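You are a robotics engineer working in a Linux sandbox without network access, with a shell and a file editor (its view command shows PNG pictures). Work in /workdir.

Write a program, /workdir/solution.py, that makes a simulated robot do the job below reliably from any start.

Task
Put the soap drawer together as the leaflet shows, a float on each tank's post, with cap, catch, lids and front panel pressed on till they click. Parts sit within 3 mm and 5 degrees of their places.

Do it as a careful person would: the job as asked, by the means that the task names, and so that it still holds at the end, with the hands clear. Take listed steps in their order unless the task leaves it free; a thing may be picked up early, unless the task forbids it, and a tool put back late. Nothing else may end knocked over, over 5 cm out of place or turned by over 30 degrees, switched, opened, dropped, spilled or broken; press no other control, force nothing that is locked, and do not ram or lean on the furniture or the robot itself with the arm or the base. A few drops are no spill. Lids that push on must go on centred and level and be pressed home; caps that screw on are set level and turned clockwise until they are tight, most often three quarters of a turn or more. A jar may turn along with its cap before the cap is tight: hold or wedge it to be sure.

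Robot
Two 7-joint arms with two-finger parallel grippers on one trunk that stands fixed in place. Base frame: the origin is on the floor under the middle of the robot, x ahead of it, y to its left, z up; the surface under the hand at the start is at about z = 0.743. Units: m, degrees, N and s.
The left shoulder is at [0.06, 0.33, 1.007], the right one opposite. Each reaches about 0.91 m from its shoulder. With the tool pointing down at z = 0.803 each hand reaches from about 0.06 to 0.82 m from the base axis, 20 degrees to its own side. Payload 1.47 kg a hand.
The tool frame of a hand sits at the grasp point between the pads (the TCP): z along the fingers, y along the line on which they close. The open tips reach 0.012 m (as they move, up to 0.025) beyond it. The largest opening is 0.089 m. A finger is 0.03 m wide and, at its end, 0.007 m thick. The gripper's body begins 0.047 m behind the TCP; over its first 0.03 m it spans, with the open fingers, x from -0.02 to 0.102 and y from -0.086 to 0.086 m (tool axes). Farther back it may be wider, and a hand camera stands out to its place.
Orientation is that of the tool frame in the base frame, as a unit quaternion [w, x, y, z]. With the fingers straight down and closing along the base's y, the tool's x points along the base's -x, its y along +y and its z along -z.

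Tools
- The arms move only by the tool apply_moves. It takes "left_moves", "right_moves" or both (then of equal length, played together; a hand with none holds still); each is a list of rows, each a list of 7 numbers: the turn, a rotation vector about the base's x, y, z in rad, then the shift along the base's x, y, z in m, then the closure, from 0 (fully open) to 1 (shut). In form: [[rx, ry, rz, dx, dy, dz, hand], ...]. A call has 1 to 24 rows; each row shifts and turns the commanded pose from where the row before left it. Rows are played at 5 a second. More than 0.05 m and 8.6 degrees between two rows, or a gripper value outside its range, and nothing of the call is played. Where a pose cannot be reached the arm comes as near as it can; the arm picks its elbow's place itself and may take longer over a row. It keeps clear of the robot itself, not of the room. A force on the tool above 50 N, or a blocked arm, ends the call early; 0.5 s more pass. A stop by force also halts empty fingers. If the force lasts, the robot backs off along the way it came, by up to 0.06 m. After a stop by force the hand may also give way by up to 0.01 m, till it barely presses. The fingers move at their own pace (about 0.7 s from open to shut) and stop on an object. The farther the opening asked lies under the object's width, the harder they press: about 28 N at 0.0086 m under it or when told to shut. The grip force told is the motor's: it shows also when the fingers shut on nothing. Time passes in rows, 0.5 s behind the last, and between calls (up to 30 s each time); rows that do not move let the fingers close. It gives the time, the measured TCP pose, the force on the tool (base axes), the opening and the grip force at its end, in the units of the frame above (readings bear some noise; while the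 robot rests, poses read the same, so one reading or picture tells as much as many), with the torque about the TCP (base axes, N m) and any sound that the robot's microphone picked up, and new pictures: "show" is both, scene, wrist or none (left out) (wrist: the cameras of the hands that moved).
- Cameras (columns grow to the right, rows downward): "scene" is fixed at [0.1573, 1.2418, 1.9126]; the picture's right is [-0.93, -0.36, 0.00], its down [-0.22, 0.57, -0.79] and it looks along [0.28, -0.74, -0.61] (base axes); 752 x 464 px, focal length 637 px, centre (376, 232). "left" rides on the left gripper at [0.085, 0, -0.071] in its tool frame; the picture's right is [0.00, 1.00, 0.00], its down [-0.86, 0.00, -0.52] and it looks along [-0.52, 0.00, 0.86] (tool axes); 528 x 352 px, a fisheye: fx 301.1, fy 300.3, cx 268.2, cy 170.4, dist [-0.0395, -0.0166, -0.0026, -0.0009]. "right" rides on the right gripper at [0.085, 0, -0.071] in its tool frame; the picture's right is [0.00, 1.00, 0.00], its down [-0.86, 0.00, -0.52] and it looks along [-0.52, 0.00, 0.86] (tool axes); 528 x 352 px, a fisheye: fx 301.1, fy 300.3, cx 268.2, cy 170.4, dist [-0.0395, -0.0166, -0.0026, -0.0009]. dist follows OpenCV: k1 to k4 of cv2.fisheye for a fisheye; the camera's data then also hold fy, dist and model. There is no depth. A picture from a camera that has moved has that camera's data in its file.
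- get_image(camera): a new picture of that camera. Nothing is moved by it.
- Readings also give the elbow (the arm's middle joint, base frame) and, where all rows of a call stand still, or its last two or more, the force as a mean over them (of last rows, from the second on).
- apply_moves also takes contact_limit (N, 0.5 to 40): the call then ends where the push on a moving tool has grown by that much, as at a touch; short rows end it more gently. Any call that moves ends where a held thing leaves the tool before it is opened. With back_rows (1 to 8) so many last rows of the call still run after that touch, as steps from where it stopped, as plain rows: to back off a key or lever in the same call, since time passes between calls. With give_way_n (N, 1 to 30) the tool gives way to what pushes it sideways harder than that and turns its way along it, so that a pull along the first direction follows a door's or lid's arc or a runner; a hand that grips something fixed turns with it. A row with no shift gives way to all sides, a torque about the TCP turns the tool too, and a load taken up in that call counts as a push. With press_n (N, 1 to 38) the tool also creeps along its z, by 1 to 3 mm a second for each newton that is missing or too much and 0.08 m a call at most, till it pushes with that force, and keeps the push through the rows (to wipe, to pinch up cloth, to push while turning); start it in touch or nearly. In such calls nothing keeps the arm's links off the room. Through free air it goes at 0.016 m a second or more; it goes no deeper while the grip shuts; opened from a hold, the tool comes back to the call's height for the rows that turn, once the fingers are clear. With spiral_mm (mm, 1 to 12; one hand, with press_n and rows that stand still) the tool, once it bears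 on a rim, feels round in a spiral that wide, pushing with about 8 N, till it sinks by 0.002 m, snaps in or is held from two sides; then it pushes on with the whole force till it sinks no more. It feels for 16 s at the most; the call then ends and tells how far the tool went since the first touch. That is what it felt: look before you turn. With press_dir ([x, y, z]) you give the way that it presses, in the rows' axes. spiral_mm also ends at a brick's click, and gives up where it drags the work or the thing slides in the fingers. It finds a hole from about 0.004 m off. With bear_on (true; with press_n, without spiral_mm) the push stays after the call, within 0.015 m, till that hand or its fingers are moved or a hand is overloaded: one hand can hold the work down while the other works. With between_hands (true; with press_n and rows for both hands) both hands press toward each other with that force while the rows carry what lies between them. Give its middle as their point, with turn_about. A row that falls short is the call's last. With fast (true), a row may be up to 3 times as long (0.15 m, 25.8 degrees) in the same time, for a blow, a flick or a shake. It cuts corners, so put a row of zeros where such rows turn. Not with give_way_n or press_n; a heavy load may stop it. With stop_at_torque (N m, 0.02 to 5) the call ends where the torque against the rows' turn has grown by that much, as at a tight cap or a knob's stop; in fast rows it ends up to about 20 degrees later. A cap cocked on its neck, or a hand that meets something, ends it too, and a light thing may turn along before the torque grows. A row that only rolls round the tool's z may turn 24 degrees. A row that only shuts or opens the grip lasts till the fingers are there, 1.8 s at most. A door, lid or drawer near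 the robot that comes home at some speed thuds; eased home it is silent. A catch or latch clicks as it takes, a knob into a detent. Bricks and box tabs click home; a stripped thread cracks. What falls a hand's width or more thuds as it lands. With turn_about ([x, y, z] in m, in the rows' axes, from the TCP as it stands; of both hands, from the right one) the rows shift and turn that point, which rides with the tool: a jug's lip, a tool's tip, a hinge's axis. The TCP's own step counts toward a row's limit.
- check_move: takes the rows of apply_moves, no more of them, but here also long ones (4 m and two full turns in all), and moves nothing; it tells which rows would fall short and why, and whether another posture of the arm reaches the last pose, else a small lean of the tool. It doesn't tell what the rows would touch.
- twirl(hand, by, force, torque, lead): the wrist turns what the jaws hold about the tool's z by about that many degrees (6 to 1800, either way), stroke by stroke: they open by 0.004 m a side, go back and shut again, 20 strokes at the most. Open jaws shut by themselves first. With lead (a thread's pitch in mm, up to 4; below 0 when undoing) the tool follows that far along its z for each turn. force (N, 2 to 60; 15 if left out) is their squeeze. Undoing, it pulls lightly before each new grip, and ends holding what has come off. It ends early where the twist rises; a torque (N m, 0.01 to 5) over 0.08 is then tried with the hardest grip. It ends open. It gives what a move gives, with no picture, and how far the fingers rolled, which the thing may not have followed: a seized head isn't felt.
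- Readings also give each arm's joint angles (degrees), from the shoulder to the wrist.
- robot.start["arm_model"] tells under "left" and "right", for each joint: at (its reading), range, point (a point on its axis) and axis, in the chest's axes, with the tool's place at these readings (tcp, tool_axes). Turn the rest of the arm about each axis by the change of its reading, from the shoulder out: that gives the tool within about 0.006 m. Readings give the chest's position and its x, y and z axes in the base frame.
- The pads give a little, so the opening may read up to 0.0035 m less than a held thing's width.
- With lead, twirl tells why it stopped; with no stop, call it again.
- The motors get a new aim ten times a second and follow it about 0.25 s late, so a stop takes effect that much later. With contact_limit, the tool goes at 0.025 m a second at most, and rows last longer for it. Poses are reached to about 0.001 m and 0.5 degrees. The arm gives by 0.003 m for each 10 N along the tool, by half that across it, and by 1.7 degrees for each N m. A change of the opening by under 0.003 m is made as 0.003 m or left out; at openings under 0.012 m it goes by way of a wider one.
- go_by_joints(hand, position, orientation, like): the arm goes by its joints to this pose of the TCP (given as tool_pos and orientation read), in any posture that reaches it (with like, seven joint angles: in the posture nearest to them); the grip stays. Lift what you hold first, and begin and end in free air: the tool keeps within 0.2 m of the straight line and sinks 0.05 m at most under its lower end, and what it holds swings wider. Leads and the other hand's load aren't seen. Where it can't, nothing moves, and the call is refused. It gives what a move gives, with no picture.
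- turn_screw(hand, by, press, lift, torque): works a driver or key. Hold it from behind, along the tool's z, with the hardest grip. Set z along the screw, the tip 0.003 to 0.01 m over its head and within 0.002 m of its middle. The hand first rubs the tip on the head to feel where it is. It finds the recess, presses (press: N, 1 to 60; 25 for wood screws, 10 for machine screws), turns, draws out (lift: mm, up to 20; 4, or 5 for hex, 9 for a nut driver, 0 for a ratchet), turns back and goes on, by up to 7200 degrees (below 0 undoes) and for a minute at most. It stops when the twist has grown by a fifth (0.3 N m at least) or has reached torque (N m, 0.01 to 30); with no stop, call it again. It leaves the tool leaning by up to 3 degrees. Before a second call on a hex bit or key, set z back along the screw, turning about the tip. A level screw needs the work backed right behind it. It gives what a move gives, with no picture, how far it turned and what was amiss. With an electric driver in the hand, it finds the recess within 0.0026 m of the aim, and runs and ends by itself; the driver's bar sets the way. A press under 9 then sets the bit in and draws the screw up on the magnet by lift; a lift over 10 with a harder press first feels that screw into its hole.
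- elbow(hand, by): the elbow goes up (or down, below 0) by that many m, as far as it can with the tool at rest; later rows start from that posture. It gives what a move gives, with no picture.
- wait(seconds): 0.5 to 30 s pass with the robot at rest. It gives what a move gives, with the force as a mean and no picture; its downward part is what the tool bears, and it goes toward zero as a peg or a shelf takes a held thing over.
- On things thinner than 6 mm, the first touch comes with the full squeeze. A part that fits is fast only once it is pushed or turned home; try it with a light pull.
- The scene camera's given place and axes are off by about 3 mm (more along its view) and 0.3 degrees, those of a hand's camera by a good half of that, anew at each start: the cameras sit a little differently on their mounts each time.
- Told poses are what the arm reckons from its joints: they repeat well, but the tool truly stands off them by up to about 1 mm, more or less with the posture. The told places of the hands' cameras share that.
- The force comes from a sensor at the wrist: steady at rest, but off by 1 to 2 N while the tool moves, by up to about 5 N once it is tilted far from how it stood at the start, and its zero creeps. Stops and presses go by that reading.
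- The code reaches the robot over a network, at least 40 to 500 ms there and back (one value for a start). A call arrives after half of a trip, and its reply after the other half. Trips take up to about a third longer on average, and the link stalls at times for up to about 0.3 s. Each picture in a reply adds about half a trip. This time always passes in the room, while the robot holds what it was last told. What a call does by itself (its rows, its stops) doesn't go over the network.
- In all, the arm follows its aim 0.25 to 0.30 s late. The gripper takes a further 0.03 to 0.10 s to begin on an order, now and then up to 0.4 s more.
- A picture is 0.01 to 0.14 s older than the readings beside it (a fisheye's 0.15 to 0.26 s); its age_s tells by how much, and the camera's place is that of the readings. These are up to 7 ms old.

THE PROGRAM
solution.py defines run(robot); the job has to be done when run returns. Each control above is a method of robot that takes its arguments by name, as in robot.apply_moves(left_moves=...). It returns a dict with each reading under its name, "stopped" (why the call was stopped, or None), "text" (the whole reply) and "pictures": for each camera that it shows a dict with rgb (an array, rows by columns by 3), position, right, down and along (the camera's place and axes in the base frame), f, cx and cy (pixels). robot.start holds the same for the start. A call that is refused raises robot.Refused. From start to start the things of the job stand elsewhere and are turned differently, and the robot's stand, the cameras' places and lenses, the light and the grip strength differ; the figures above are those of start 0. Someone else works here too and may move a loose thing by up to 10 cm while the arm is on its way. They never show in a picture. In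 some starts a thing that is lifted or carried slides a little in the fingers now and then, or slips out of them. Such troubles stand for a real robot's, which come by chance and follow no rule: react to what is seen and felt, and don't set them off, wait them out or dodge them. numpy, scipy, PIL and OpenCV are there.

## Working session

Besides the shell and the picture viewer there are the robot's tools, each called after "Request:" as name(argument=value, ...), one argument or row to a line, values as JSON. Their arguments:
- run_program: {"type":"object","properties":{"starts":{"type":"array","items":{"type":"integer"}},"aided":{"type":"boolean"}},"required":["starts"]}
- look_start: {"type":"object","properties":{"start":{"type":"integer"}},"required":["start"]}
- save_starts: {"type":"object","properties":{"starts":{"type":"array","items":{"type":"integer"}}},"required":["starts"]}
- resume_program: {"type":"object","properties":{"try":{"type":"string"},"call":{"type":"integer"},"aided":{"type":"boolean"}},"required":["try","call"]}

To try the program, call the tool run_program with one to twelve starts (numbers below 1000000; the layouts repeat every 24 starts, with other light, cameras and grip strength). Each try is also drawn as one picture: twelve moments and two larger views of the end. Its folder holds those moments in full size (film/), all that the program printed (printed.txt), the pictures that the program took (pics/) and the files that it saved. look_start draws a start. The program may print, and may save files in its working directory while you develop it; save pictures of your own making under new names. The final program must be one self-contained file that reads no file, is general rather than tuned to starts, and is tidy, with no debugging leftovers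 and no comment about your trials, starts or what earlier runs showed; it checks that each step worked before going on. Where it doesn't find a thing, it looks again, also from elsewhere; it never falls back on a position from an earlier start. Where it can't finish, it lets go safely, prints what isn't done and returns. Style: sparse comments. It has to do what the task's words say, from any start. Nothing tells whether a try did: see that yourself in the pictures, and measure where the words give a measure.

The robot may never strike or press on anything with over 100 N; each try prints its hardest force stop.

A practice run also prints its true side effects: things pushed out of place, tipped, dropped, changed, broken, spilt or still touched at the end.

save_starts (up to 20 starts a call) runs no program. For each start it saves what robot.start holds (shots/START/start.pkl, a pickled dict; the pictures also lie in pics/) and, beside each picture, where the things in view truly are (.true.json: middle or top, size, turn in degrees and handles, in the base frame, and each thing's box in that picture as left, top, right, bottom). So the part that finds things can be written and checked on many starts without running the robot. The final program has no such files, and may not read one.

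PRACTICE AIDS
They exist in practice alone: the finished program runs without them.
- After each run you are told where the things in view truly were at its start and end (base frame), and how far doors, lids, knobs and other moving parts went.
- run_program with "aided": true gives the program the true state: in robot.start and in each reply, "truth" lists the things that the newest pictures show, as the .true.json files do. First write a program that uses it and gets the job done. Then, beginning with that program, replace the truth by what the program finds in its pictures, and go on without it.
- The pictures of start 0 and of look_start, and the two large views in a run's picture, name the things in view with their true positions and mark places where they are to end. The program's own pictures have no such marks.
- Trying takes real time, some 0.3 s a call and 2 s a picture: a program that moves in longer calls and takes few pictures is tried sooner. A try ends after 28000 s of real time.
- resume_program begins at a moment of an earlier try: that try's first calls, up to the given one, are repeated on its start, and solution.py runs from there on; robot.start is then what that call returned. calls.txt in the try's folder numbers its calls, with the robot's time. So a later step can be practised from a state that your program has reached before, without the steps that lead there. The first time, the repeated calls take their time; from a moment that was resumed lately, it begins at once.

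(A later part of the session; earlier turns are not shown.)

```bash
cd /workdir && ls && wc -l src/*.py hook.py && cat src/10_geometry.py src/20_parts.py src/30_arm.py
```

```text
build.sh
colstat.py
dev.py
dimfit.py
ed.py
exp_survey.py
hook.py
layouts.py
lg.sh
mont.py
old
pics
runs
shots
solution.py
src
start0
t_find.py
t_plan.py
t_survey.py
v
xlib.py
  203 src/10_geometry.py
  121 src/20_parts.py
  177 src/30_arm.py
  373 src/40_vision.py
  275 src/50_plan.py
  275 src/60_bench.py
  341 src/70_job.py
   47 hook.py
 1812 total
"""Put the soap drawer together: cap, catch, flap, tanks, floats, lids, front panel."""
import contextlib
import copy
import functools
import itertools

import cv2
import numpy as np
from scipy.ndimage import maximum_filter1d
from scipy.spatial.transform import Rotation

MM = 0.001
UP = np.array([0.0, 0.0, 1.0])
HANDS = ('left', 'right')


# ---------------------------------------------------------------- poses (4 x 4)

def unit(v):
    v = np.asarray(v, float)
    return v / np.maximum(np.linalg.norm(v, axis=-1, keepdims=True), 1e-12)


def dot(a, b):
    return (a * b).sum(-1)


def ramp(value, low, high):
    return np.clip((value - low) / (high - low), 0, 1)


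def grid(*axes):
    return np.stack(np.meshgrid(*axes, indexing='ij'), -1).reshape(-1, len(axes))


def wrap(degrees):
    return (degrees + 180) % 360 - 180


def pose(R=np.eye(3), p=(0, 0, 0)):
    T = np.zeros(np.broadcast_shapes(R.shape[:-2], np.shape(p)[:-1]) + (4, 4))
    T[..., :3, :3], T[..., :3, 3], T[..., 3, 3] = R, p, 1
    return T


def shift(x, y, z):
    return pose(p=(x, y, z))


def spin(rotvec):
    return pose(Rotation.from_rotvec(rotvec).as_matrix())


def turn(axis, degrees):
    return spin(np.multiply.outer(np.radians(degrees), np.eye(3)['xyz'.index(axis)]))


def about(point, T):
    return pose(p=point) @ T @ pose(p=-np.asarray(point))


def inv(T):
    return np.linalg.inv(T)


def carry(T, points):
    place = T[:3, 3] if T.ndim == 2 else T[..., None, :3, 3]
    return points @ np.swapaxes(T[..., :3, :3], -1, -2) + place


def moved(T, step):
    T = T.copy()
    T[..., :3, 3] += step
    return T


def nudge(x, pivot=(0, 0, 0)):
    """A turn by x[3:] about the pivot and a shift by x[:3]."""
    return moved(about(pivot, spin(x[..., 3:])), x[..., :3])


def rotvec(R):
    return Rotation.from_matrix(R[:3, :3]).as_rotvec()


def apart(A, B):
    """Distance and angle in degrees between two poses."""
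    cos = ((A[..., :3, :3] * B[..., :3, :3]).sum((-1, -2)) - 1) / 2
    return np.linalg.norm(A[..., :3, 3] - B[..., :3, 3], axis=-1), np.degrees(np.arccos(np.clip(cos, -1, 1)))


def heading(T):
    return np.degrees(np.arctan2(T[1, 0], T[0, 0]))


def lean(T):
    return np.degrees(np.arccos(np.clip(T[..., 2, 2], -1, 1)))


def swing(a, b):
    """The shortest rotation vector that takes direction a to b."""
    axis = np.cross(a, b)
    return unit(axis) * np.arctan2(np.linalg.norm(axis), a @ b)


# ---------------------------------------------------------------- solids

def box(x0, x1, y0, y1, z0, z1):
    return (min(x0, x1), min(y0, y1), z0), (max(x0, x1), max(y0, y1), z1), False


def rod(x, y, radius, z0, z1):
    return (x - radius, y - radius, z0), (x + radius, y + radius, z1), True


def pair(x0, x1, *rest):
    return [box(x0, x1, *rest), box(-x0, -x1, *rest)]


class Solid:
    """A union of boxes and upright rods, given in mm, with sample points on its edges and on flat marks."""

    def __init__(self, pieces, step=3.0, marks=()):
        every = list(pieces) + list(marks)
        self.count = len(pieces)
        self.lo = np.array([p[0] for p in every]) * MM
        self.hi = np.array([p[1] for p in every]) * MM
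        self.round = np.array([p[2] for p in every])
        self.mid, self.half = (self.lo + self.hi) / 2, (self.hi - self.lo) / 2
        self.centre = (self.lo.min(0) + self.hi.max(0)) / 2
        self.radius = np.linalg.norm(self.hi.max(0) - self.centre)
        self.step = step * MM
        points, ways, owner = map(np.concatenate, zip(*(self._edges(k) for k in range(len(every)))))
        across = np.where(np.abs(ways[:, 2:]) > 0.5, [1.0, 0, 0], np.cross(ways, UP))
        third = np.cross(ways, across)
        filled = sum(self.distance(points + 0.15 * MM * (a * across + b * third)) < 0
                     for a in (-1, 1) for b in (-1, 1))
        keep = (filled == 1) | (owner >= self.count)
        keep = np.flatnonzero(keep)[np.unique(points[keep].round(6), axis=0, return_index=True)[1]]
        self.points, self.ways = points[keep], ways[keep]

    def _along(self, k, axis):
        n = int(round(2 * self.half[k, axis] / self.step))
        return ((np.arange(n) + 0.5) / max(n, 1) * 2 - 1)[:, None] * np.eye(3)[axis] * self.half[k]

    def _edges(self, k):
        points, ways = [], []
        if self.round[k]:
            a = np.linspace(0, 2 * np.pi, max(12, int(2 * np.pi * self.half[k, 0] / self.step)), endpoint=False)
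            for z in (-1, 1):
                points.append(self.mid[k] + np.c_[np.cos(a), np.sin(a), 0 * a + z] * self.half[k])
                ways.append(np.c_[-np.sin(a), np.cos(a), 0 * a])
        else:
            for axis in range(3):
                for signs in itertools.product((-1, 1), repeat=2):
                    line = self.mid[k] + np.insert(signs, axis, 0) * self.half[k] + self._along(k, axis)
                    points.append(line)
                    ways.append(0 * line + np.eye(3)[axis])
        points = np.concatenate(points)
        return points, np.concatenate(ways), np.full(len(points), k)

    def distance(self, points):
        """Signed distance from points to the solid."""
        least = np.full(points.shape[:-1], np.inf)
        for k in range(self.count):
            d = np.abs(points - self.mid[k])
            x, y, z = (d[..., i] - self.half[k, i] for i in range(3))
            if self.round[k]:
                x, y = np.hypot(d[..., 0], d[..., 1]) - self.half[k, 0], -1.0
            outside = np.sqrt(np.maximum(x, 0) ** 2 + np.maximum(y, 0) ** 2 + np.maximum(z, 0) ** 2)
            least = np.minimum(least, outside + np.minimum(np.maximum(np.maximum(x, y), z), 0))
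        return least

    def depth(self, eye, rays, grow=0.0):
        """How far each unit ray from the eye goes till it meets the solid."""
        eye, rays = np.moveaxis(eye, -1, 0).astype(np.float32), np.moveaxis(rays, -1, 0).astype(np.float32, 'C')
        slope = 1 / np.where(rays == 0, np.float32(1e-9), rays)
        nearest = np.full(rays.shape[1:], np.inf, np.float32)
        for k in range(self.count):
            half = (self.half[k] + grow).tolist()
            o = [eye[i] - float(self.mid[k, i]) for i in range(3)]
            spans = [(-o[i] * slope[i], half[i] * np.abs(slope[i])) for i in range(2 * self.round[k], 3)]
            if self.round[k]:
                flat = rays[0] ** 2 + rays[1] ** 2 + 1e-12
                chord = flat * half[0] ** 2 - (rays[0] * o[1] - rays[1] * o[0]) ** 2
                spans.append((-(rays[0] * o[0] + rays[1] * o[1]) / flat, np.sign(chord) * np.sqrt(np.abs(chord)) / flat))
            enter = functools.reduce(np.maximum, [middle - width for middle, width in spans])
            leave = functools.reduce(np.minimum, [middle + width for middle, width in spans])
            nearest = np.where((enter < leave) & (leave > 0), np.minimum(nearest, enter), nearest)
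        return nearest

    def outline(self, eye):
        """The edge points seen from the eye, and the directions of their edges."""
        found = [(self.points, self.ways)]
        for k in np.flatnonzero(self.round[:self.count]):
            o, r = (eye - self.mid[k])[:2], self.half[k, 0]
            if np.linalg.norm(o) > 1.05 * r:
                for a in np.arctan2(o[1], o[0]) + np.array([-1, 1]) * np.arccos(r / np.linalg.norm(o)):
                    line = self.mid[k] + r * np.array([np.cos(a), np.sin(a), 0]) + self._along(k, 2)
                    found.append((line, 0 * line + UP))
        points, ways = map(np.concatenate, zip(*found))
        seen = self.depth(eye, unit(points - eye), -0.1 * MM) > np.linalg.norm(points - eye, axis=1)
        return points[seen], ways[seen]


# ---------------------------------------------------------------- the parts
# Each part's frame has its origin in the middle of its underside, y toward the back of the drawer.

ONE = np.eye(4)[None]
HALF_TURN = turn('z', [0, 180])
ROUND = turn('z', np.arange(0, 360, 15))
FLIPS = np.array([np.eye(4)] + [turn(axis, 180) for axis in 'zxy'])
FACES = np.r_[turn('x', [0, 90, -90, 180]), turn('y', [90, -90])]


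class Kind:
    """solid: all its edges; hull: its coloured outline; rests: how it can lie on a table, upright first;
    same: turns that change nothing; twins: turns that change only details;
    handles: (piece, axis along which the fingers close, how unwelcome)."""

    def __init__(self, pieces, hull=None, marks=(), rests=ONE, same=ONE, twins=ONE, handles=(), clicks=False):
        self.hull = Solid(hull or pieces, 6.0)
        self.solid = Solid(pieces, 1.5 + 20 * self.hull.radius, marks)
        self.centre, self.radius = self.hull.centre, self.hull.radius
        self.same, self.twins = same, about(self.centre, twins)
        self.handles, self.clicks = handles, clicks
        self.rests = np.array([self.grounded(R @ shift(*-self.centre), 0) for R in rests])

    def grounded(self, T, level):
        return moved(T, UP * (level - carry(T, self.solid.points)[:, 2].min()))


FLOOR, RIM = 4.3, 42.2
DRAWER = Kind(
    [box(-93, 93, -112, 112, 0, FLOOR), box(-93, 93, 109, 112, 0, RIM), box(-93, 93, -87.7, -85.1, 0, RIM),
     box(-39, 39, 42.2, 45, 0, RIM), rod(0, 77, 4.75, 0, 29.5), box(53.2, 87, 82.4, 110, 0, 36),
     box(65.1, 75.1, 90.5, 100.5, 30, 48)]
    + pair(90.1, 93, -87.7, 112, 0, RIM) + pair(37.2, 39.9, -87, 111, 0, RIM)
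    + pair(38, 92, 67.2, 70, 0, 22) + pair(38, 57.8, 67.2, 70, 0, RIM) + pair(72.1, 92, 67.2, 70, 0, RIM)
    + pair(46.1, 64.2, -102.8, -96.8, 0, 34) + pair(32, 38, -12.75, -9.5, 0, 41.5) + pair(32, 38, -5.9, -2.55, 0, 41.5),
    hull=[box(-93, 93, -112, 112, 0, FLOOR), box(-93, 93, -87.7, 112, 0, RIM)],
    marks=pair(49.2, 81, -57.6, 42.3, FLOOR, FLOOR),
    handles=[(box(-20, 20, 42.2, 45, 22, RIM), 1, 0)] + [(wall, 0, 0.3) for wall in pair(90.1, 93, -30, 50, 22, RIM)]
    + [(box(-20, 20, 109, 112, 22, RIM), 1, 0.6), (box(-20, 20, -87.7, -85.1, 22, RIM), 1, 0.6)])
CAP = Kind(
    [rod(0, 0, 11.6, 0, 35), rod(0, 0, 21, 34.3, 37), rod(0, 0, 7.8, 36, 52)],
    rests=turn('x', [0, 74.7, 132, 180]), same=ROUND, clicks=True,
    handles=[(rod(0, 0, 7.8, 37, 52), 0, 0), (rod(0, 0, 11.6, 0, 34), 0, 0.3), (box(-9, 9, 13, 22, 34.3, 37), 2, 3)])
CATCH = Kind(
    [box(-13, 13, -12, 12, 0, 19)],
    rests=FACES, same=HALF_TURN, twins=np.r_[FACES, turn('z', 90) @ FACES].transpose(0, 2, 1), clicks=True,
    handles=[(box(-13, 13, -12, 12, 0, 19), axis, 0) for axis in range(3)])
FLAP = Kind(
    [box(-36.5, 36.5, -1.3, 1.3, 0, 45), box(-14, 14, -3, 3, 44, 60)],
    rests=turn('x', [0, 88]), same=HALF_TURN,
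    handles=[(box(-14, 14, -3, 3, 45, 60), 1, 0), (box(-14, 14, -3, 3, 45, 60), 0, 0.6),
             (box(-36.5, 36.5, -1.3, 1.3, 0, 45), 0, 1.5), (box(-14, 14, -1.3, 1.3, 0, 60), 2, 2)])
TANK_BODY = box(-24.5, 24.5, -75.5, 75.5, 0, 58)
TANK_SIDES = pair(22.3, 24.5, -75.5, 75.5, 0, 58)
TANK_ENDS = [box(-24.5, 24.5, s * 73.3, s * 75.5, 0, 58) for s in (-1, 1)]
TANK = Kind(
    [box(-24.5, 24.5, -75.5, 75.5, 0, 2.5), rod(0, 35, 3, 1, 42.7), box(-5, 5, 75, 87.5, 20, 29)] + TANK_SIDES + TANK_ENDS,
    hull=[TANK_BODY], rests=turn('y', [0, 90, -90, 180]), twins=FLIPS,
    handles=[(TANK_BODY, 0, 0), (TANK_BODY, 2, 2)] + [(wall, 0, 2.5) for wall in TANK_SIDES]
    + [(wall, 1, 2.5) for wall in TANK_ENDS])
FLOAT = Kind(
    [rod(0, 0, 14, 0, 18)], marks=[rod(0, 0, 4.2, 0, 18)], rests=turn('x', [0, 90, 180]),
    same=np.r_[ROUND, about((0, 0, 9 * MM), turn('x', 180)) @ ROUND],
    handles=[(rod(0, 0, 14, 0, 18), 0, 0)])
LID_PLATE, LID_KNOB = box(-24.5, 24.5, -75.5, 75.5, 6, 8.7), rod(0, 0, 15.8, 8, 22)
LID = Kind(
    [box(-22, 22, -73, 73, 0, 7), LID_PLATE, LID_KNOB], rests=turn('y', [0, 180]), same=HALF_TURN, clicks=True,
    handles=[(LID_KNOB, 0, 0), (LID_PLATE, 0, 3)])
PANEL_BODY = box(-103, 103, -10.2, 10.2, 0, 70)
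PANEL = Kind(
    [PANEL_BODY], marks=[box(-55, 55, -10.2, -10.2, 12, 34)] + pair(45.5, 64.5, -3.5, 3.5, 0, 0),
    rests=turn('x', [0, 90, -90, 180]), twins=FLIPS, clicks=True,
    handles=[(PANEL_BODY, 1, 0), (PANEL_BODY, 2, 0.5)])
STAND = Kind([box(-50, 50, -27, 27, 0, 16)])
LEAFLET = Kind([box(-210, 210, 0, 5, z, z + 27) for z in range(0, 297, 27)])

MAT = 3 * MM
SLOT_FLOOR = 4 * MM
LEAFLET_LEAN = turn('x', -27)

# In the leaflet's order: name, kind, colour, what it goes on, its place there and the length of its way in (mm).
STEPS = [
    ('siphon cap', CAP, 'teal', 'drawer', (0, 77, FLOOR), 25),
    ('release catch', CATCH, 'green', 'drawer', (70.1, 95.5, 36), 12),
    ('powder flap', FLAP, 'yellow', 'drawer', (0, -7.7, FLOOR), 38),
    ('blue tank', TANK, 'blue', 'drawer', (-65, -8.9, FLOOR), 38),
    ('pink tank', TANK, 'pink', 'drawer', (65, -8.9, FLOOR), 38),
    ('float of the blue tank', FLOAT, 'orange', 'blue tank', (0, 35, 2.5), 40),
    ('float of the pink tank', FLOAT, 'orange', 'pink tank', (0, 35, 2.5), 40),
    ('blue lid', LID, 'blue', 'blue tank', (0, 0, 52), 6),
    ('pink lid', LID, 'pink', 'pink tank', (0, 0, 52), 6),
    ('front panel', PANEL, 'white', 'drawer', (0, -99.8, 5.3), 29),
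]


class Thing:
    def __init__(self, name, kind, colour, base=None, place=(0, 0, 0), way_in=0):
        self.name, self.kind, self.colour, self.base = name, kind, colour, base
        self.place, self.way_in = shift(*np.multiply(place, MM)), way_in * MM
        self.pose, self.sigma = None, ON_TABLE
        self.sure = self.mounted = self.clicked = False
        self.pushes = 0

    @property
    def centre(self):
        return carry(self.pose, self.kind.centre)

    @property
    def seat(self):
        return self.base.pose @ self.place

    def off_seat(self, T):
        """How far a pose puts the thing's middle from its place, as a vector, and by how many degrees it is turned."""
        way = carry(T, self.kind.centre) - carry(self.seat, self.kind.centre)
        return way, apart(self.seat @ self.kind.same, T)[1].min()

    @property
    def height(self):
        return self.off_seat(self.pose)[0][2]


# ---------------------------------------------------------------- hands and arms

DOWN = pose(np.diag([-1.0, 1.0, -1.0]))
EYE = pose(np.array([[0, 1, 0], [-0.8556, 0, -0.5177], [-0.5177, 0, 0.8556]]).T, (0.085, 0, -0.071))
SHOULDER = {'left': np.array([0.06, 0.33, 1.007]), 'right': np.array([0.06, -0.33, 1.007])}
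SIDE = {'left': 1, 'right': -1}
OTHER = {'left': 'right', 'right': 'left'}
WIDEST = 0.089


def tip(gap):
    """How far the finger tips reach beyond the TCP."""
    return np.sqrt(0.055 ** 2 - (0.035465 - (WIDEST - gap) / 2) ** 2) - 0.03004


def hand_pieces(gap, play=0.0):
    """The hand in its tool frame; the fingers take up the room to open by play on each side."""
    g, t, p = gap / 2 / MM, tip(gap) / MM, play / MM
    fingers = [box(-x, x, s * (g + y0), s * (g + y1 + p), z0, z1)
               for x, y0, y1, z0, z1 in ((15.3, 0, 6.5, t - 38, t), (12, 1, 12.5, t - 42, t - 9),
                                         (13, 1, 26, -50, t - 42), (7, 20, 48, -85, t - 54)) for s in (-1, 1)]
    return fingers + [box(-27, 27, -50, 50, -62, -47), box(-38, 38, -53, 53, -135, -62),
                      box(-55, -33, -18, 18, -120, -80), box(68, 106, -15, 15, -98, -61),
                      box(38, 75, -8, 8, -135, -88), rod(0, 0, 48, -290, -135)]


@functools.cache
def hand_solid(gap, play=0.0):
    return Solid(hand_pieces(gap, play), 15.0)


@functools.cache
def fingers_solid(gap):
    return Solid(hand_pieces(gap)[:10], 30.0)


@functools.cache
def hand_points(gap, play=0.0):
    return np.r_[Solid(hand_pieces(gap, play)[:4], 4.0).points, hand_solid(gap, play).points]


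def posture(hand, T):
    """Joint angles with the elbow up, and the distance from shoulder to wrist, for tool poses T."""
    x, z = T[..., :3, 0], T[..., :3, 2]
    flange = T[..., :3, 3] - 0.2468 * z - SHOULDER[hand]
    upper, lower = np.hypot(0.293, 0.0525), np.hypot(0.3425, 0.0775)
    upper_crook, lower_crook = np.arctan2(0.0525, 0.293), np.arctan2(0.0775, 0.3425)
    offset = unit(flange * [1, 1, 0])
    offset = unit(offset - z * dot(offset, z)[..., None])
    for _ in range(8):
        wrist = flange - 0.076 * offset
        stretch = np.linalg.norm(wrist, axis=-1)
        out = unit(wrist * [1, 1, 0])
        side = np.cross(UP, out)
        bend = np.arccos(np.clip((stretch ** 2 - upper ** 2 - lower ** 2) / (2 * upper * lower), -1, 1))
        rise = np.arcsin(wrist[..., 2] / stretch) + np.arctan2(lower * np.sin(bend), upper + lower * np.cos(bend))
        slope = (rise - bend - lower_crook)[..., None]
        forearm = out * np.cos(slope) + UP * np.sin(slope)
        hinge = unit(np.cross(forearm, z) + 1e-6 * side)
        hinge = hinge * np.sign(dot(hinge, side))[..., None]
        offset = unit(offset + np.cross(z, hinge))

    def angle(a, b, axis):
        return np.arctan2(dot(np.cross(a, b), axis), dot(a, b))

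    m = -SIDE[hand]
    joints = [m * np.arctan2(out[..., 1], out[..., 0]), np.pi / 2 - rise - upper_crook, 0 * bend,
              bend + upper_crook + lower_crook, m * angle(side, hinge, forearm), angle(forearm, z, hinge),
              m * angle(offset, x, z)]
    return np.degrees(np.stack(joints, -1)), stretch


def strain(hand, T):
    """How awkward tool poses are for the arm; infinite out of reach."""
    q, stretch = posture(hand, T)
    across = (carry(T, np.outer([0, -0.25], UP)) @ [-0.45, -SIDE[hand], 0]).max(-1)
    cost = 0.0
    for value, easy, limit in ((stretch, 0.605, 0.628), (stretch, 0.36, 0.23), (np.abs(q[..., 6]), 125, 166),
                               (q[..., 5], 32, 14), (q[..., 5], 120, 150), (np.abs(q[..., 4]), 55, 85),
                               (across, -0.06, 0.06)):
        part = np.maximum((value - easy) / (limit - easy), 0)
        cost = cost + np.where(part > 1, np.inf, part ** 2)
    return cost


def tilt_and_yaw(T):
    tilt = swing(-UP, T[:3, 2])
    return tilt, heading(spin(-tilt) @ T @ DOWN)


def tool_pose(place, yaw, tilt=(0, 0, 0)):
    return shift(*place) @ spin(tilt) @ turn('z', yaw) @ DOWN


class Link:
    """The robot and its latest readings."""

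    def __init__(self, robot):
        self.robot, self.reading, self.clicks = robot, robot.start, 0

    def call(self, name, **arguments):
        self.reading = getattr(self.robot, name)(**arguments)
        self.clicks += any(sound in str(self.reading.get('heard')) for sound in ('snap', 'click'))
        return self.reading


class Arm:
    def __init__(self, link, hand):
        self.link, self.hand = link, hand
        self.opening = WIDEST

    def read(self, what):
        return np.array(self.link.reading[f'{self.hand}_{what}'], float)

    @property
    def pose(self):
        return pose(Rotation.from_quat(np.roll(self.read('orientation'), -1)).as_matrix(), self.read('tool_pos'))

    @property
    def gap(self):
        return float(self.read('finger_gap'))

    def play(self, rows, **options):
        closure = float(np.clip(1 - self.opening / WIDEST, 0, 1))
        for first in range(0, len(rows), 24):
            moves = [[*map(float, row), closure] for row in rows[first:first + 24]]
            reply = self.link.call('apply_moves', **{f'{self.hand}_moves': moves}, **options)
            if reply['stopped']:
                break
        return reply

    def rest(self, rows=1, **options):
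        return self.play(np.zeros((rows, 6)), **options)

    def follow(self, poses, step=0.045, **options):
        rows, last = [], self.pose
        for T in poses:
            row = np.r_[rotvec(T @ inv(last)), T[:3, 3] - last[:3, 3]]
            n = int(max(np.linalg.norm(row[3:]) / step, np.linalg.norm(row[:3]) / 0.148)) + 1
            rows += [row / n] * n
            last = T
        return self.play(rows, **options)

    def step(self, by, **options):
        return self.follow([moved(self.pose, by)], **options)

    def trim(self, goal, tries=3):
        for _ in range(tries):
            distance, angle = apart(self.pose, goal)
            if distance < 0.35 * MM and angle < 0.25:
                break
            self.follow([goal])

    def open(self, opening):
        self.opening = min(opening, WIDEST)
        return self.rest()

    def blend(self, goal):
        """Poses from here to the goal, rolling the way round that the wrist allows."""
        start = self.pose
        (tilt0, yaw0), (tilt1, yaw1) = tilt_and_yaw(start), tilt_and_yaw(goal)
        way, now = goal[:3, 3] - start[:3, 3], self.read('joint angles')[6]
        options = []
        for roll in wrap(yaw1 - yaw0) + np.array([0, -360, 360]):
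            n = int(max(np.linalg.norm(way) / 0.036, (abs(roll) + np.degrees(np.linalg.norm(tilt1 - tilt0))) / 8)) + 1
            poses = np.array([tool_pose(start[:3, 3] + f * way, yaw0 + f * roll, tilt0 + f * (tilt1 - tilt0))
                              for f in np.linspace(0, 1, n + 1)])
            wrist = np.unwrap(np.r_[now, posture(self.hand, poses)[0][:, 6]], period=360)
            options.append((abs(wrist[-1]), poses))
        return min(options, key=lambda option: option[0])[1]

    def by_joints(self, goal):
        self.link.call('go_by_joints', hand=self.hand, position=goal[:3, 3].tolist(),
                       orientation=np.roll(Rotation.from_matrix(goal[:3, :3]).as_quat(), 1).tolist(),
                       like=posture(self.hand, goal)[0].tolist())
```

```bash
cd /workdir && cat src/40_vision.py
```

```text
# ---------------------------------------------------------------- pictures

HUES = {'pink': (338, 30, 0.15), 'blue': (225, 20, 0.16), 'teal': (168, 22, 0.32), 'green': (110, 35, 0.17),
        'yellow': (53, 12, None), 'orange': (29, 13, None)}
ON_TABLE = np.array([50 * MM, 50 * MM, 0.3 * MM, 0.001, 0.001, 1.0])
ANYHOW = np.array([50 * MM, 50 * MM, 50 * MM, 1.0, 1.0, 1.0])
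FAR, NEAR = (12, 8, 5, 3, 2, 2), (5, 3, 2, 2)


class Camera:
    """What is learnt about a hand's camera: how it sits on its mount, and its colour cast."""

    def __init__(self):
        self.mount, self.white = np.eye(4), np.ones(3, np.float32)

    def balance(self, views):
        pixels = np.concatenate([view.image[:300].reshape(-1, 3) for view in views if view.camera is self])
        pixels = pixels[pixels.max(1) < 235]
        white = np.median(pixels[np.argsort(-pixels.min(1))[:len(pixels) // 50]], axis=0)
        self.white = white / white[1]


def sample(image, uv):
    flat = uv.reshape(len(uv), -1, 2).astype(np.float32)
    return cv2.remap(image, flat, None, cv2.INTER_LINEAR).reshape(uv.shape[:-1] + image.shape[2:])


class View:
    def __init__(self, picture, camera, hands, things):
        self.picture, self.camera, self.hands = picture, camera, hands
        self.hollows = [carry(thing.pose, grid(*zip(thing.kind.hull.lo[-1] + 2 * MM, thing.kind.hull.hi[-1] - 2 * MM)))
                        for thing in things if thing.kind in (DRAWER, TANK)]
        axes = np.array([picture['right'], picture['down'], picture['along']]).T
        self.told = pose(Rotation.from_matrix(axes).as_matrix(), picture['position'])
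        self.image = cv2.GaussianBlur(picture['rgb'].astype(np.float32), (0, 0), 0.7)
        self.size = np.array(self.image.shape[1::-1])
        self.masks = {}

    @property
    def pose(self):
        return self.told @ self.camera.mount

    @property
    def eye(self):
        return self.pose[:3, 3]

    def _bend(self, angle):
        return angle * np.polyval([*self.picture['dist'][::-1], 1], angle * angle)

    def project(self, points):
        p, c = self.picture, carry(inv(self.pose), points)
        r = np.hypot(c[..., 0], c[..., 1]) + 1e-9
        scale = self._bend(np.minimum(np.arctan2(r, c[..., 2]), 1.35)) / r
        return c[..., :2] * scale[..., None] * [p['f'], p['fy']] + [p['cx'], p['cy']]

    def ray(self, uv):
        p, angles = self.picture, np.linspace(0, 1.35, 100)
        flat = (uv - [p['cx'], p['cy']]) / [p['f'], p['fy']]
        angle = np.interp(np.linalg.norm(flat), self._bend(angles), angles)
        return self.pose[:3, :3] @ np.r_[unit(flat) * np.sin(angle), np.cos(angle)]

    def covers(self, uv, border=4):
        within = (uv > border) & (uv < self.size - 1 - border)
        return within[..., 0] & within[..., 1] & (np.hypot(*np.moveaxis(uv - self.size / 2, -1, 0)) < 280)

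    def depth(self, rays, things):
        """How far rays go till they meet a hand or one of the things."""
        solids = [(*hand, 1.0 * MM) for hand in self.hands] + [(t.kind.solid, t.pose, -0.2 * MM) for t in things]
        nearest, eye = np.full(len(rays), np.inf), self.eye
        for solid, T, grow in solids:
            met = np.linalg.norm(np.cross(rays, carry(T, solid.centre) - eye), axis=1) < solid.radius + 2 * MM
            if met.any():
                nearest[met] = np.minimum(nearest[met], solid.depth(carry(inv(T), eye), rays[met] @ T[:3, :3], grow))
        return nearest

    def sees(self, points, things=(), border=4):
        far = np.linalg.norm(points - self.eye, axis=1)
        return self.covers(self.project(points), border) & (self.depth(unit(points - self.eye), things) > far - MM)

    def mask(self, colour):
        """How surely each pixel has the colour, from 0 to 1; 'lit' is any colour that can be told."""
        if not self.masks:
            hue, saturation, value = cv2.split(cv2.cvtColor(self.image / self.camera.white, cv2.COLOR_RGB2HSV))
            lit = self.masks['lit'] = np.maximum(ramp(value, 22, 40), ramp(value * saturation, 13, 20))
            warm = (np.abs(hue - 30) < 14) & (value > 60) & (saturation > 0.14)
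            wood = np.where(warm, saturation, np.median(np.append(saturation[warm], 0.55)))
            wood = cv2.medianBlur((wood * 255).astype(np.uint8), 131) / 255
            for corners in self.hollows:
                if self.covers(self.project(corners)).any():
                    cv2.fillConvexPoly(wood, cv2.convexHull(self.project(corners).round().astype(np.int32)), 0.22)
            for name, (middle, width, least) in HUES.items():
                least = least or 0.7 * wood + (0.35 if name == 'orange' else 0.2)
                self.masks[name] = (ramp(np.abs(wrap(hue - middle)), width + 2.5, width - 2.5)
                                    * ramp(saturation, least - 0.06, least + 0.06) * lit).astype(np.float32)
            most = 0.11 + 0.08 * ramp(np.abs(wrap(hue - 35)), 70, 30)
            self.masks['white'] = ramp(saturation, most + 0.04, most - 0.04) * ramp(value, 45, 65)
        return self.masks[colour]


class Edges:
    """The edges of a thing at T measured in a view, by a search of reach pixels to each side."""

    def __init__(self, view, thing, T, reach, things):
        eye, hull, colour = carry(inv(T), view.eye), thing.kind.hull, thing.colour
        things = [other for other in things if other is not thing]
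        points, ways = thing.kind.solid.outline(eye)
        sight = points - eye
        pixel = unit(np.cross(ways, sight)) * np.linalg.norm(sight, axis=1, keepdims=True) / view.picture['f']
        before, after = (np.isfinite(hull.depth(eye, unit(sight + s * pixel))) for s in (-0.7, 0.7))
        rim = before != after
        pixel[after] *= -1
        keep = view.sees(carry(T, points), things, reach + 4) & (rim | (reach < 4))
        keep &= np.abs(dot(ways, unit(sight))) < 0.97
        self.points, self.rim = carry(T, points[keep]), rim[keep]
        alike = [other for other in things if other.colour == colour]
        self.set_off = np.isinf(view.depth(unit(self.points - view.eye), alike))
        self.miss = self.weight = self.border = np.zeros(keep.sum())
        self.slope = np.zeros((keep.sum(), 3))
        if keep.any():
            self._measure(view, view.mask(colour), ways[keep] @ T[:3, :3].T, pixel[keep] @ T[:3, :3].T, reach)

    def _measure(self, view, mask, ways, outward, reach):
        uv = view.project(self.points)
        flow = (view.project(self.points[:, None] + 1e-5 * np.eye(3)) - uv[:, None]) / 1e-5
        along = unit(np.einsum('nk,nkj->nj', ways, flow))
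        normal = along[:, ::-1] * [-1, 1]
        normal *= np.sign(dot(normal, np.einsum('nk,nkj->nj', outward, flow)))[:, None]
        self.slope = dot(flow, normal[:, None])
        steps = np.arange(-reach - 3, reach + 3.1, 0.5)
        line = uv[:, None] + steps[:, None] * normal[:, None]
        tone = sum(sample(view.image, line + a * along[:, None]) for a in (-2, -1, 0, 1, 2)) / 5
        contrast = np.linalg.norm(tone[:, 6:-4] - tone[:, 4:-6], axis=2) / np.sqrt(tone[:, 5:-5].mean(2) / 128 + 0.1)
        colour = sample(mask, line)
        inside, outside = np.maximum(colour[:, :-12], colour[:, 3:-9]), (colour[:, 12:] + colour[:, 9:-3]) / 2
        fitting = np.where(self.rim[:, None], (0.05 + 0.95 * inside) * (1 - 0.75 * outside * self.set_off[:, None]), 0.5)
        low, here, high, steps = contrast[:, :-2], contrast[:, 1:-1], contrast[:, 2:], steps[6:-6]
        weight = ((here >= low) & (here > high)) * ramp(here, 2.5, 9) * fitting
        best = np.arange(len(uv)), (weight * here ** 0.3 * np.exp(-1.2 * (steps / reach) ** 2)).argmax(1)
        self.miss = steps[best[1]] + np.clip(0.25 * (low - high)[best] / np.minimum(low - 2 * here + high, -1e-6)[best], -1, 1)
        self.weight, self.border = weight[best], np.abs(colour[:, 1:-11] - colour[:, 11:-1])[best]

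    def pull(self, pivot, axes):
        """How the edges move across themselves, in pixels, with a shift and a turn in these axes."""
        return np.c_[self.slope @ axes, np.cross(self.points - pivot, self.slope) @ axes]


def robust_step(pull, miss, weight, reach, sigma, gone):
    """The step that best removes the misses, held back by a prior; and what is known of it."""
    step, prior = np.zeros(len(sigma)), 1 / sigma ** 2
    for width in (1.0, 0.6, 0.35, 0.3):
        w = 0.7 * weight / (1 + ((miss - pull @ step) / (width * reach)) ** 2) ** 2
        information = pull.T @ (pull * w[:, None]) + np.diag(prior)
        step = np.linalg.solve(information, pull.T @ (w * miss) - prior * gone)
    return step, information


class Fit:
    """A thing's pose fitted to its edges and those of all mounted on it. sigma is the freedom it has, in the
    axes of frame. match is the share of the outline that was found, merit adds up the evidence of all edges."""

    def __init__(self, thing, T, views, things, sigma=ON_TABLE, reaches=NEAR, frame=None):
        frame = pose(p=carry(T, thing.kind.centre)) if frame is None else frame
        riders = [other for other in things if other.mounted and thing in (other.base, other.base.base)]
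        others = [other for other in things if other is not thing and other not in riders]
        places = [np.eye(4)] + [inv(thing.pose) @ rider.pose for rider in riders]
        group, gone = [copy.copy(member) for member in [thing] + riders], np.zeros(6)
        for reach in reaches:
            for member, place in zip(group, places):
                member.pose = T @ place
            found = [Edges(view, member, member.pose, reach, others + group) for member in group for view in views]
            pull = np.concatenate([edges.pull(frame[:3, 3], frame[:3, :3]) for edges in found])
            miss, weight, rim, border = (np.concatenate([getattr(edges, name) for edges in found])
                                         for name in ('miss', 'weight', 'rim', 'border'))
            trust = np.concatenate([np.full(len(e.miss), 1 if k < len(views) else 0.3) for k, e in enumerate(found)])
            step, information = robust_step(pull, miss, weight * trust, reach, sigma, gone)
            T, gone = frame @ nudge(step) @ inv(frame) @ T, gone + step
        hit = ramp(np.abs(miss - pull @ step), 1.8, 0.8) * ramp(weight, 0.03, 0.25)
        self.pose, self.sigma, self.seen = T, sigma, rim.sum()
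        # Where glare or shade takes the colour off a face, an inner edge stands in for the outline.
        self.match = (hit[rim].sum() + min((hit * border)[~rim].sum(), 0.7 * (1 - hit[rim]).sum())) / (rim.sum() + 2)
        self.merit = (hit - 0.5).sum()
        self.spread = np.sqrt(np.diag(np.linalg.inv(information)))


def socket_shows(T, view, things):
    """Evidence for or against the catch's dark socket being where the pose puts it."""
    points = carry(T, np.array([(0, 0, 0), (9, 0, 0), (-9, 0, 0), (0, 8.5, 0), (0, -8.5, 0)]) * MM)
    tone = sample(view.image, view.project(points))[:, 1]
    facing = ramp(unit(T[:3, 3] - view.eye) @ T[:3, 2], 0.25, 0.6) * view.sees(points, things).all()
    return facing * np.clip(0.72 - (tone[0] + 1) / (np.median(tone[1:]) + 1), -0.2, 0.3)


def best_twin(thing, T, views, things, sigma):
    """The best fit among the poses that look nearly alike, and by how much it wins."""
    level = carry(T, thing.kind.solid.points)[:, 2].min()
    fits = [Fit(thing, thing.kind.grounded(T @ twin, level), views, things, sigma) for twin in thing.kind.twins]
    if thing.kind is CATCH:
        for fit in fits:
            fit.merit += sum(80 * socket_shows(fit.pose, view, things) for view in views)
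    fits.sort(key=lambda fit: -fit.merit)
    rivals = [fit.merit for fit in fits if apart(fits[0].pose @ thing.kind.same, fit.pose)[1].min() > 30]
    return fits[0], fits[0].merit - max(rivals, default=-np.inf)


def calibrate(drawer, views, things):
    """Fit the drawer's pose and the mounts of both cameras to views from several sides."""
    cameras = list(dict.fromkeys(view.camera for view in views))
    sigma = np.r_[ANYHOW, np.tile([1.5 * MM, 1.5 * MM, 3 * MM, 0.004, 0.004, 0.004], len(cameras)),
                  np.tile([0.4 * MM] * 3 + [0.001] * 3, len(views))]
    gone = np.zeros((len(sigma) // 6, 6))
    for reach in (7, 5, 3, 3, 2, 2):
        rows = []
        for k, view in enumerate(views):
            own = 1 + len(cameras) + k
            edges = Edges(view, drawer, nudge(gone[own], view.eye) @ drawer.pose, reach, things)
            pull = np.zeros((len(edges.miss),) + gone.shape)
            pull[:, 0], pull[:, own] = edges.pull(drawer.centre, np.eye(3)), edges.pull(view.eye, np.eye(3))
            pull[:, 1 + cameras.index(view.camera)] = -edges.pull(view.eye, view.pose[:3, :3])
            rows.append((pull.reshape(-1, len(sigma)), edges.miss, edges.weight))
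        step = robust_step(*map(np.concatenate, zip(*rows)), reach, sigma, gone.ravel())[0].reshape(-1, 6)
        drawer.pose, gone = nudge(step[0], drawer.centre) @ drawer.pose, gone + step
        for camera, x in zip(cameras, step[1:]):
            camera.mount = camera.mount @ nudge(x)


# ---------------------------------------------------------------- finding things

RANDOM = np.random.default_rng(0)


def climb(score, poses, centre, sigma, keep, rounds=8, brood=14):
    """Improve the best few of the poses by ever smaller random steps; best first, with their scores."""
    poses = poses[np.argsort(-np.concatenate([score(poses[i:i + 400]) for i in range(0, len(poses), 400)]))[:keep]]
    for size in np.geomspace(1, 0.15, rounds):
        steps = RANDOM.normal(size=(len(poses), brood, 6)) * sigma * size
        steps[:, 0] = 0
        parents = np.repeat(poses, brood, axis=0)
        young = nudge(steps.reshape(-1, 6), carry(parents, centre[None])[:, 0]) @ parents
        scores = score(young).reshape(-1, brood)
        poses = young[np.arange(len(poses)) * brood + scores.argmax(1)]
    order = np.argsort(-scores.max(1))
    return poses[order], scores.max(1)[order]


def find_pattern(views, pattern, places, yaws, keep):
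    """Level poses at which groups of points (weight, colour, mm) show their colours."""
    def score(poses):
        total = 0
        for weight, colour, points in pattern:
            pixels = [(view, view.project(carry(poses, points * MM))) for view in views]
            shown, lit = (sum(sample(view.mask(name), uv) for view, uv in pixels) for name in (colour, 'lit'))
            total = total + weight * (shown / (lit + 0.3)).mean(1)
        return total

    poses = (pose(p=places)[:, None] @ turn('z', yaws)).reshape(-1, 4, 4)
    return climb(score, poses, np.zeros(3), np.array([8 * MM, 8 * MM, 0, 0, 0, 0.08]), keep)[0]


def find_drawer(drawer, views, table, things, sigma):
    span = np.linspace(-80, 80, 4)
    pattern = [(0.5, colour, grid([x - 8, x + 8], [-45, 30], [15])) for colour, x in (('blue', -65), ('pink', 65))]
    pattern += [(1, 'white', np.r_[grid([-88, 0, 88], span + 12, [40]), grid(span, [-85, 106], [40])]),
                (-1, 'white', np.r_[grid([-106, 106], span + 12, [25]), grid(span, [-120, 125], [25])])]
    places = grid(np.arange(0.42, 0.86, 0.022), np.arange(-0.35, 0.5, 0.022), [table + MAT])
    tried = []
    for T in find_pattern(views, pattern, places, np.arange(0, 360, 15), 60):
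        if len(tried) < 6 and all(apart(T, other)[0] > 0.02 or apart(T, other)[1] > 15 for other in tried):
            tried.append(T)
    return max((Fit(drawer, T, views, things, sigma, FAR) for T in tried), key=lambda fit: fit.merit)


def find_leaflet(views, table, drawer):
    span, heights = np.linspace(-200, 200, 9), [12, 50, 100, 160]
    pattern = [(1, 'white', carry(LEAFLET_LEAN, grid(span, [0], heights))), (-0.6, 'white', grid(span, [-14], [0])),
               (-0.4, 'white', carry(LEAFLET_LEAN, grid([-225, 225], [0], heights[:3])))]
    places = grid(np.arange(0.08, 0.42, 0.018), np.arange(-0.3, 0.3, 0.025), [0]) + [*drawer.centre[:2], table]
    return find_pattern(views, pattern, places, np.arange(-126, -53, 6), 10)[0] @ LEAFLET_LEAN


class Shadow:
    """Rays of the views round a seed point, weighted by whether they show a thing's colour."""

    def __init__(self, thing, views, seed, others):
        radius, self.hull, rows = 1.35 * thing.kind.radius + 12 * MM, thing.kind.hull, []
        for view in views:
            ahead = unit(seed - view.eye)
            across = unit(np.cross(ahead, view.pose[:3, 1]))
            sheet = grid(*[np.linspace(-radius, radius, 61)] * 2) @ [across, np.cross(ahead, across)] + seed
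            uv, rays = view.project(sheet), unit(sheet - view.eye)
            colour = sample(view.mask(thing.colour), uv)
            alike = np.isfinite(view.depth(rays, [other for other in others if other.colour == thing.colour]))
            weight = (colour * (2 - 0.95 * alike) - sample(view.mask('lit'), uv)) * view.covers(uv)
            chance = cv2.GaussianBlur(np.maximum(weight, 0).reshape(61, 61), (0, 0), 2).ravel()
            chance = np.minimum(chance + 0.04, 0.5) * (np.abs(weight) > 0.02) * min(1, 3 / len(views))
            pick = np.diff(np.cumsum(chance).astype(int), prepend=0) > 0
            rays = rays[pick]
            rows.append((0 * rays + view.eye, rays, weight[pick] / chance[pick], view.depth(rays, others)))
        self.eyes, self.rays, self.weight, self.blocked = map(np.concatenate, zip(*rows))

    def __call__(self, poses):
        depth = self.hull.depth(carry(inv(poses), self.eyes), self.rays @ poses[:, :3, :3])
        return (depth < self.blocked + 3 * MM) @ self.weight


def seeds(thing, views, others, heights):
    """Points behind patches of the thing's colour that no other thing accounts for, likeliest first."""
    found = []
    for view in views:
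        patches = (view.mask(thing.colour) > 0.5).astype(np.uint8)
        for other in others:
            uv = view.project(carry(other.pose, other.kind.hull.points))
            if other.colour == thing.colour and view.covers(uv).any():
                cv2.fillConvexPoly(patches, cv2.convexHull(uv.round().astype(np.int32)), 0)
        patches = cv2.morphologyEx(patches, cv2.MORPH_OPEN, np.ones((3, 3)), iterations=1 + (thing.kind.radius > 0.06))
        _, _, stats, middles = cv2.connectedComponentsWithStats(patches)
        for area, uv in zip(stats[1:, cv2.CC_STAT_AREA], middles[1:]):
            ray = view.ray(uv)
            lengths = (heights - view.eye[2]) / min(ray[2], -0.1)
            size = area * (lengths[0] / view.picture['f'] / thing.kind.radius) ** 2
            if 0.06 < size < 6:
                line = view.eye + lengths[:, None] * ray
                votes = sum(sample(other.mask(thing.colour), other.project(line)) for other in views)
                point = np.median(line[votes > votes.max() - 0.3], axis=0)
                found.append((abs(np.log(size)) - 0.3 * votes.max(), point))
    chosen = []
    for _, point in sorted(found, key=lambda seed: seed[0]):
        if 0.15 < point[0] < 1.05 and all(np.linalg.norm(point - other) > 0.3 * thing.kind.radius for other in chosen):
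            chosen.append(point)
    return chosen[:8]


def resting(kind, T):
    return ON_TABLE + [0, 0, 0, 0.04, 0.04, 0] if kind is FLAP and lean(T) < 20 else ON_TABLE


def fits_at(thing, views, seed, others, table, anyhow):
    """Fits of a part near the seed: at rest on the table, or lying anyhow."""
    kind, score = thing.kind, Shadow(thing, views, seed, others)
    wander, found = 0.15 * kind.radius + 2 * MM, []
    if anyhow:
        places = seed + RANDOM.normal(size=(2000, 3)) * wander * 0.7
        poses = pose(Rotation.random(len(places), RANDOM).as_matrix(), places) @ shift(*-kind.centre)
        found += list(zip(*climb(score, poses, kind.centre, np.array([wander] * 3 + [0.5] * 3) / 2, 12, 18)))[:6]
    else:
        for k, rest in enumerate(kind.rests):
            places = seed + RANDOM.normal(size=(400, 3)) * wander
            places[:, 2] = table + (SLOT_FLOOR if kind is FLAP and k == 0 else 0)
            poses = pose(p=places) @ turn('z', RANDOM.uniform(0, 360, len(places))) @ rest
            found += list(zip(*climb(score, poses, kind.centre, np.array([wander, wander, 0, 0, 0, 0.5]) / 2, 5)))[:1]
    top = max(value for _, value in found)
    return [Fit(thing, T, views, others, ANYHOW if anyhow else resting(kind, T), FAR[1:])
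            for T, value in found if value > max(0.7 * top, 10)]


def overlaps(thing, T, others):
    """Whether a pose would put the thing deep into another one."""
    points = np.r_[thing.kind.solid.points, [thing.kind.centre]]
    return any((other.kind.solid.distance(carry(inv(other.pose) @ T, points)) < -3 * MM).any()
               for other in others if other.kind is not STAND)


def find_part(thing, views, others, table):
    """The best fit of a part anywhere in the views, or None."""
    fits = []
    for anyhow, heights in ((False, np.arange(8, 40, 3)), (True, np.arange(8, 100, 3))):
        for seed in seeds(thing, views, others, table + heights * MM)[:3 if anyhow else None]:
            fits += [fit for fit in fits_at(thing, views, seed, others, table, anyhow)
                     if fit.match > 0.6 and fit.seen > 15 and not overlaps(thing, fit.pose, others)]
            if any(fit.match > 0.82 for fit in fits):
                return max(fits, key=lambda fit: fit.merit)
    return max(fits, key=lambda fit: fit.merit * (0.85 if fit.sigma is ANYHOW else 1), default=None)
```

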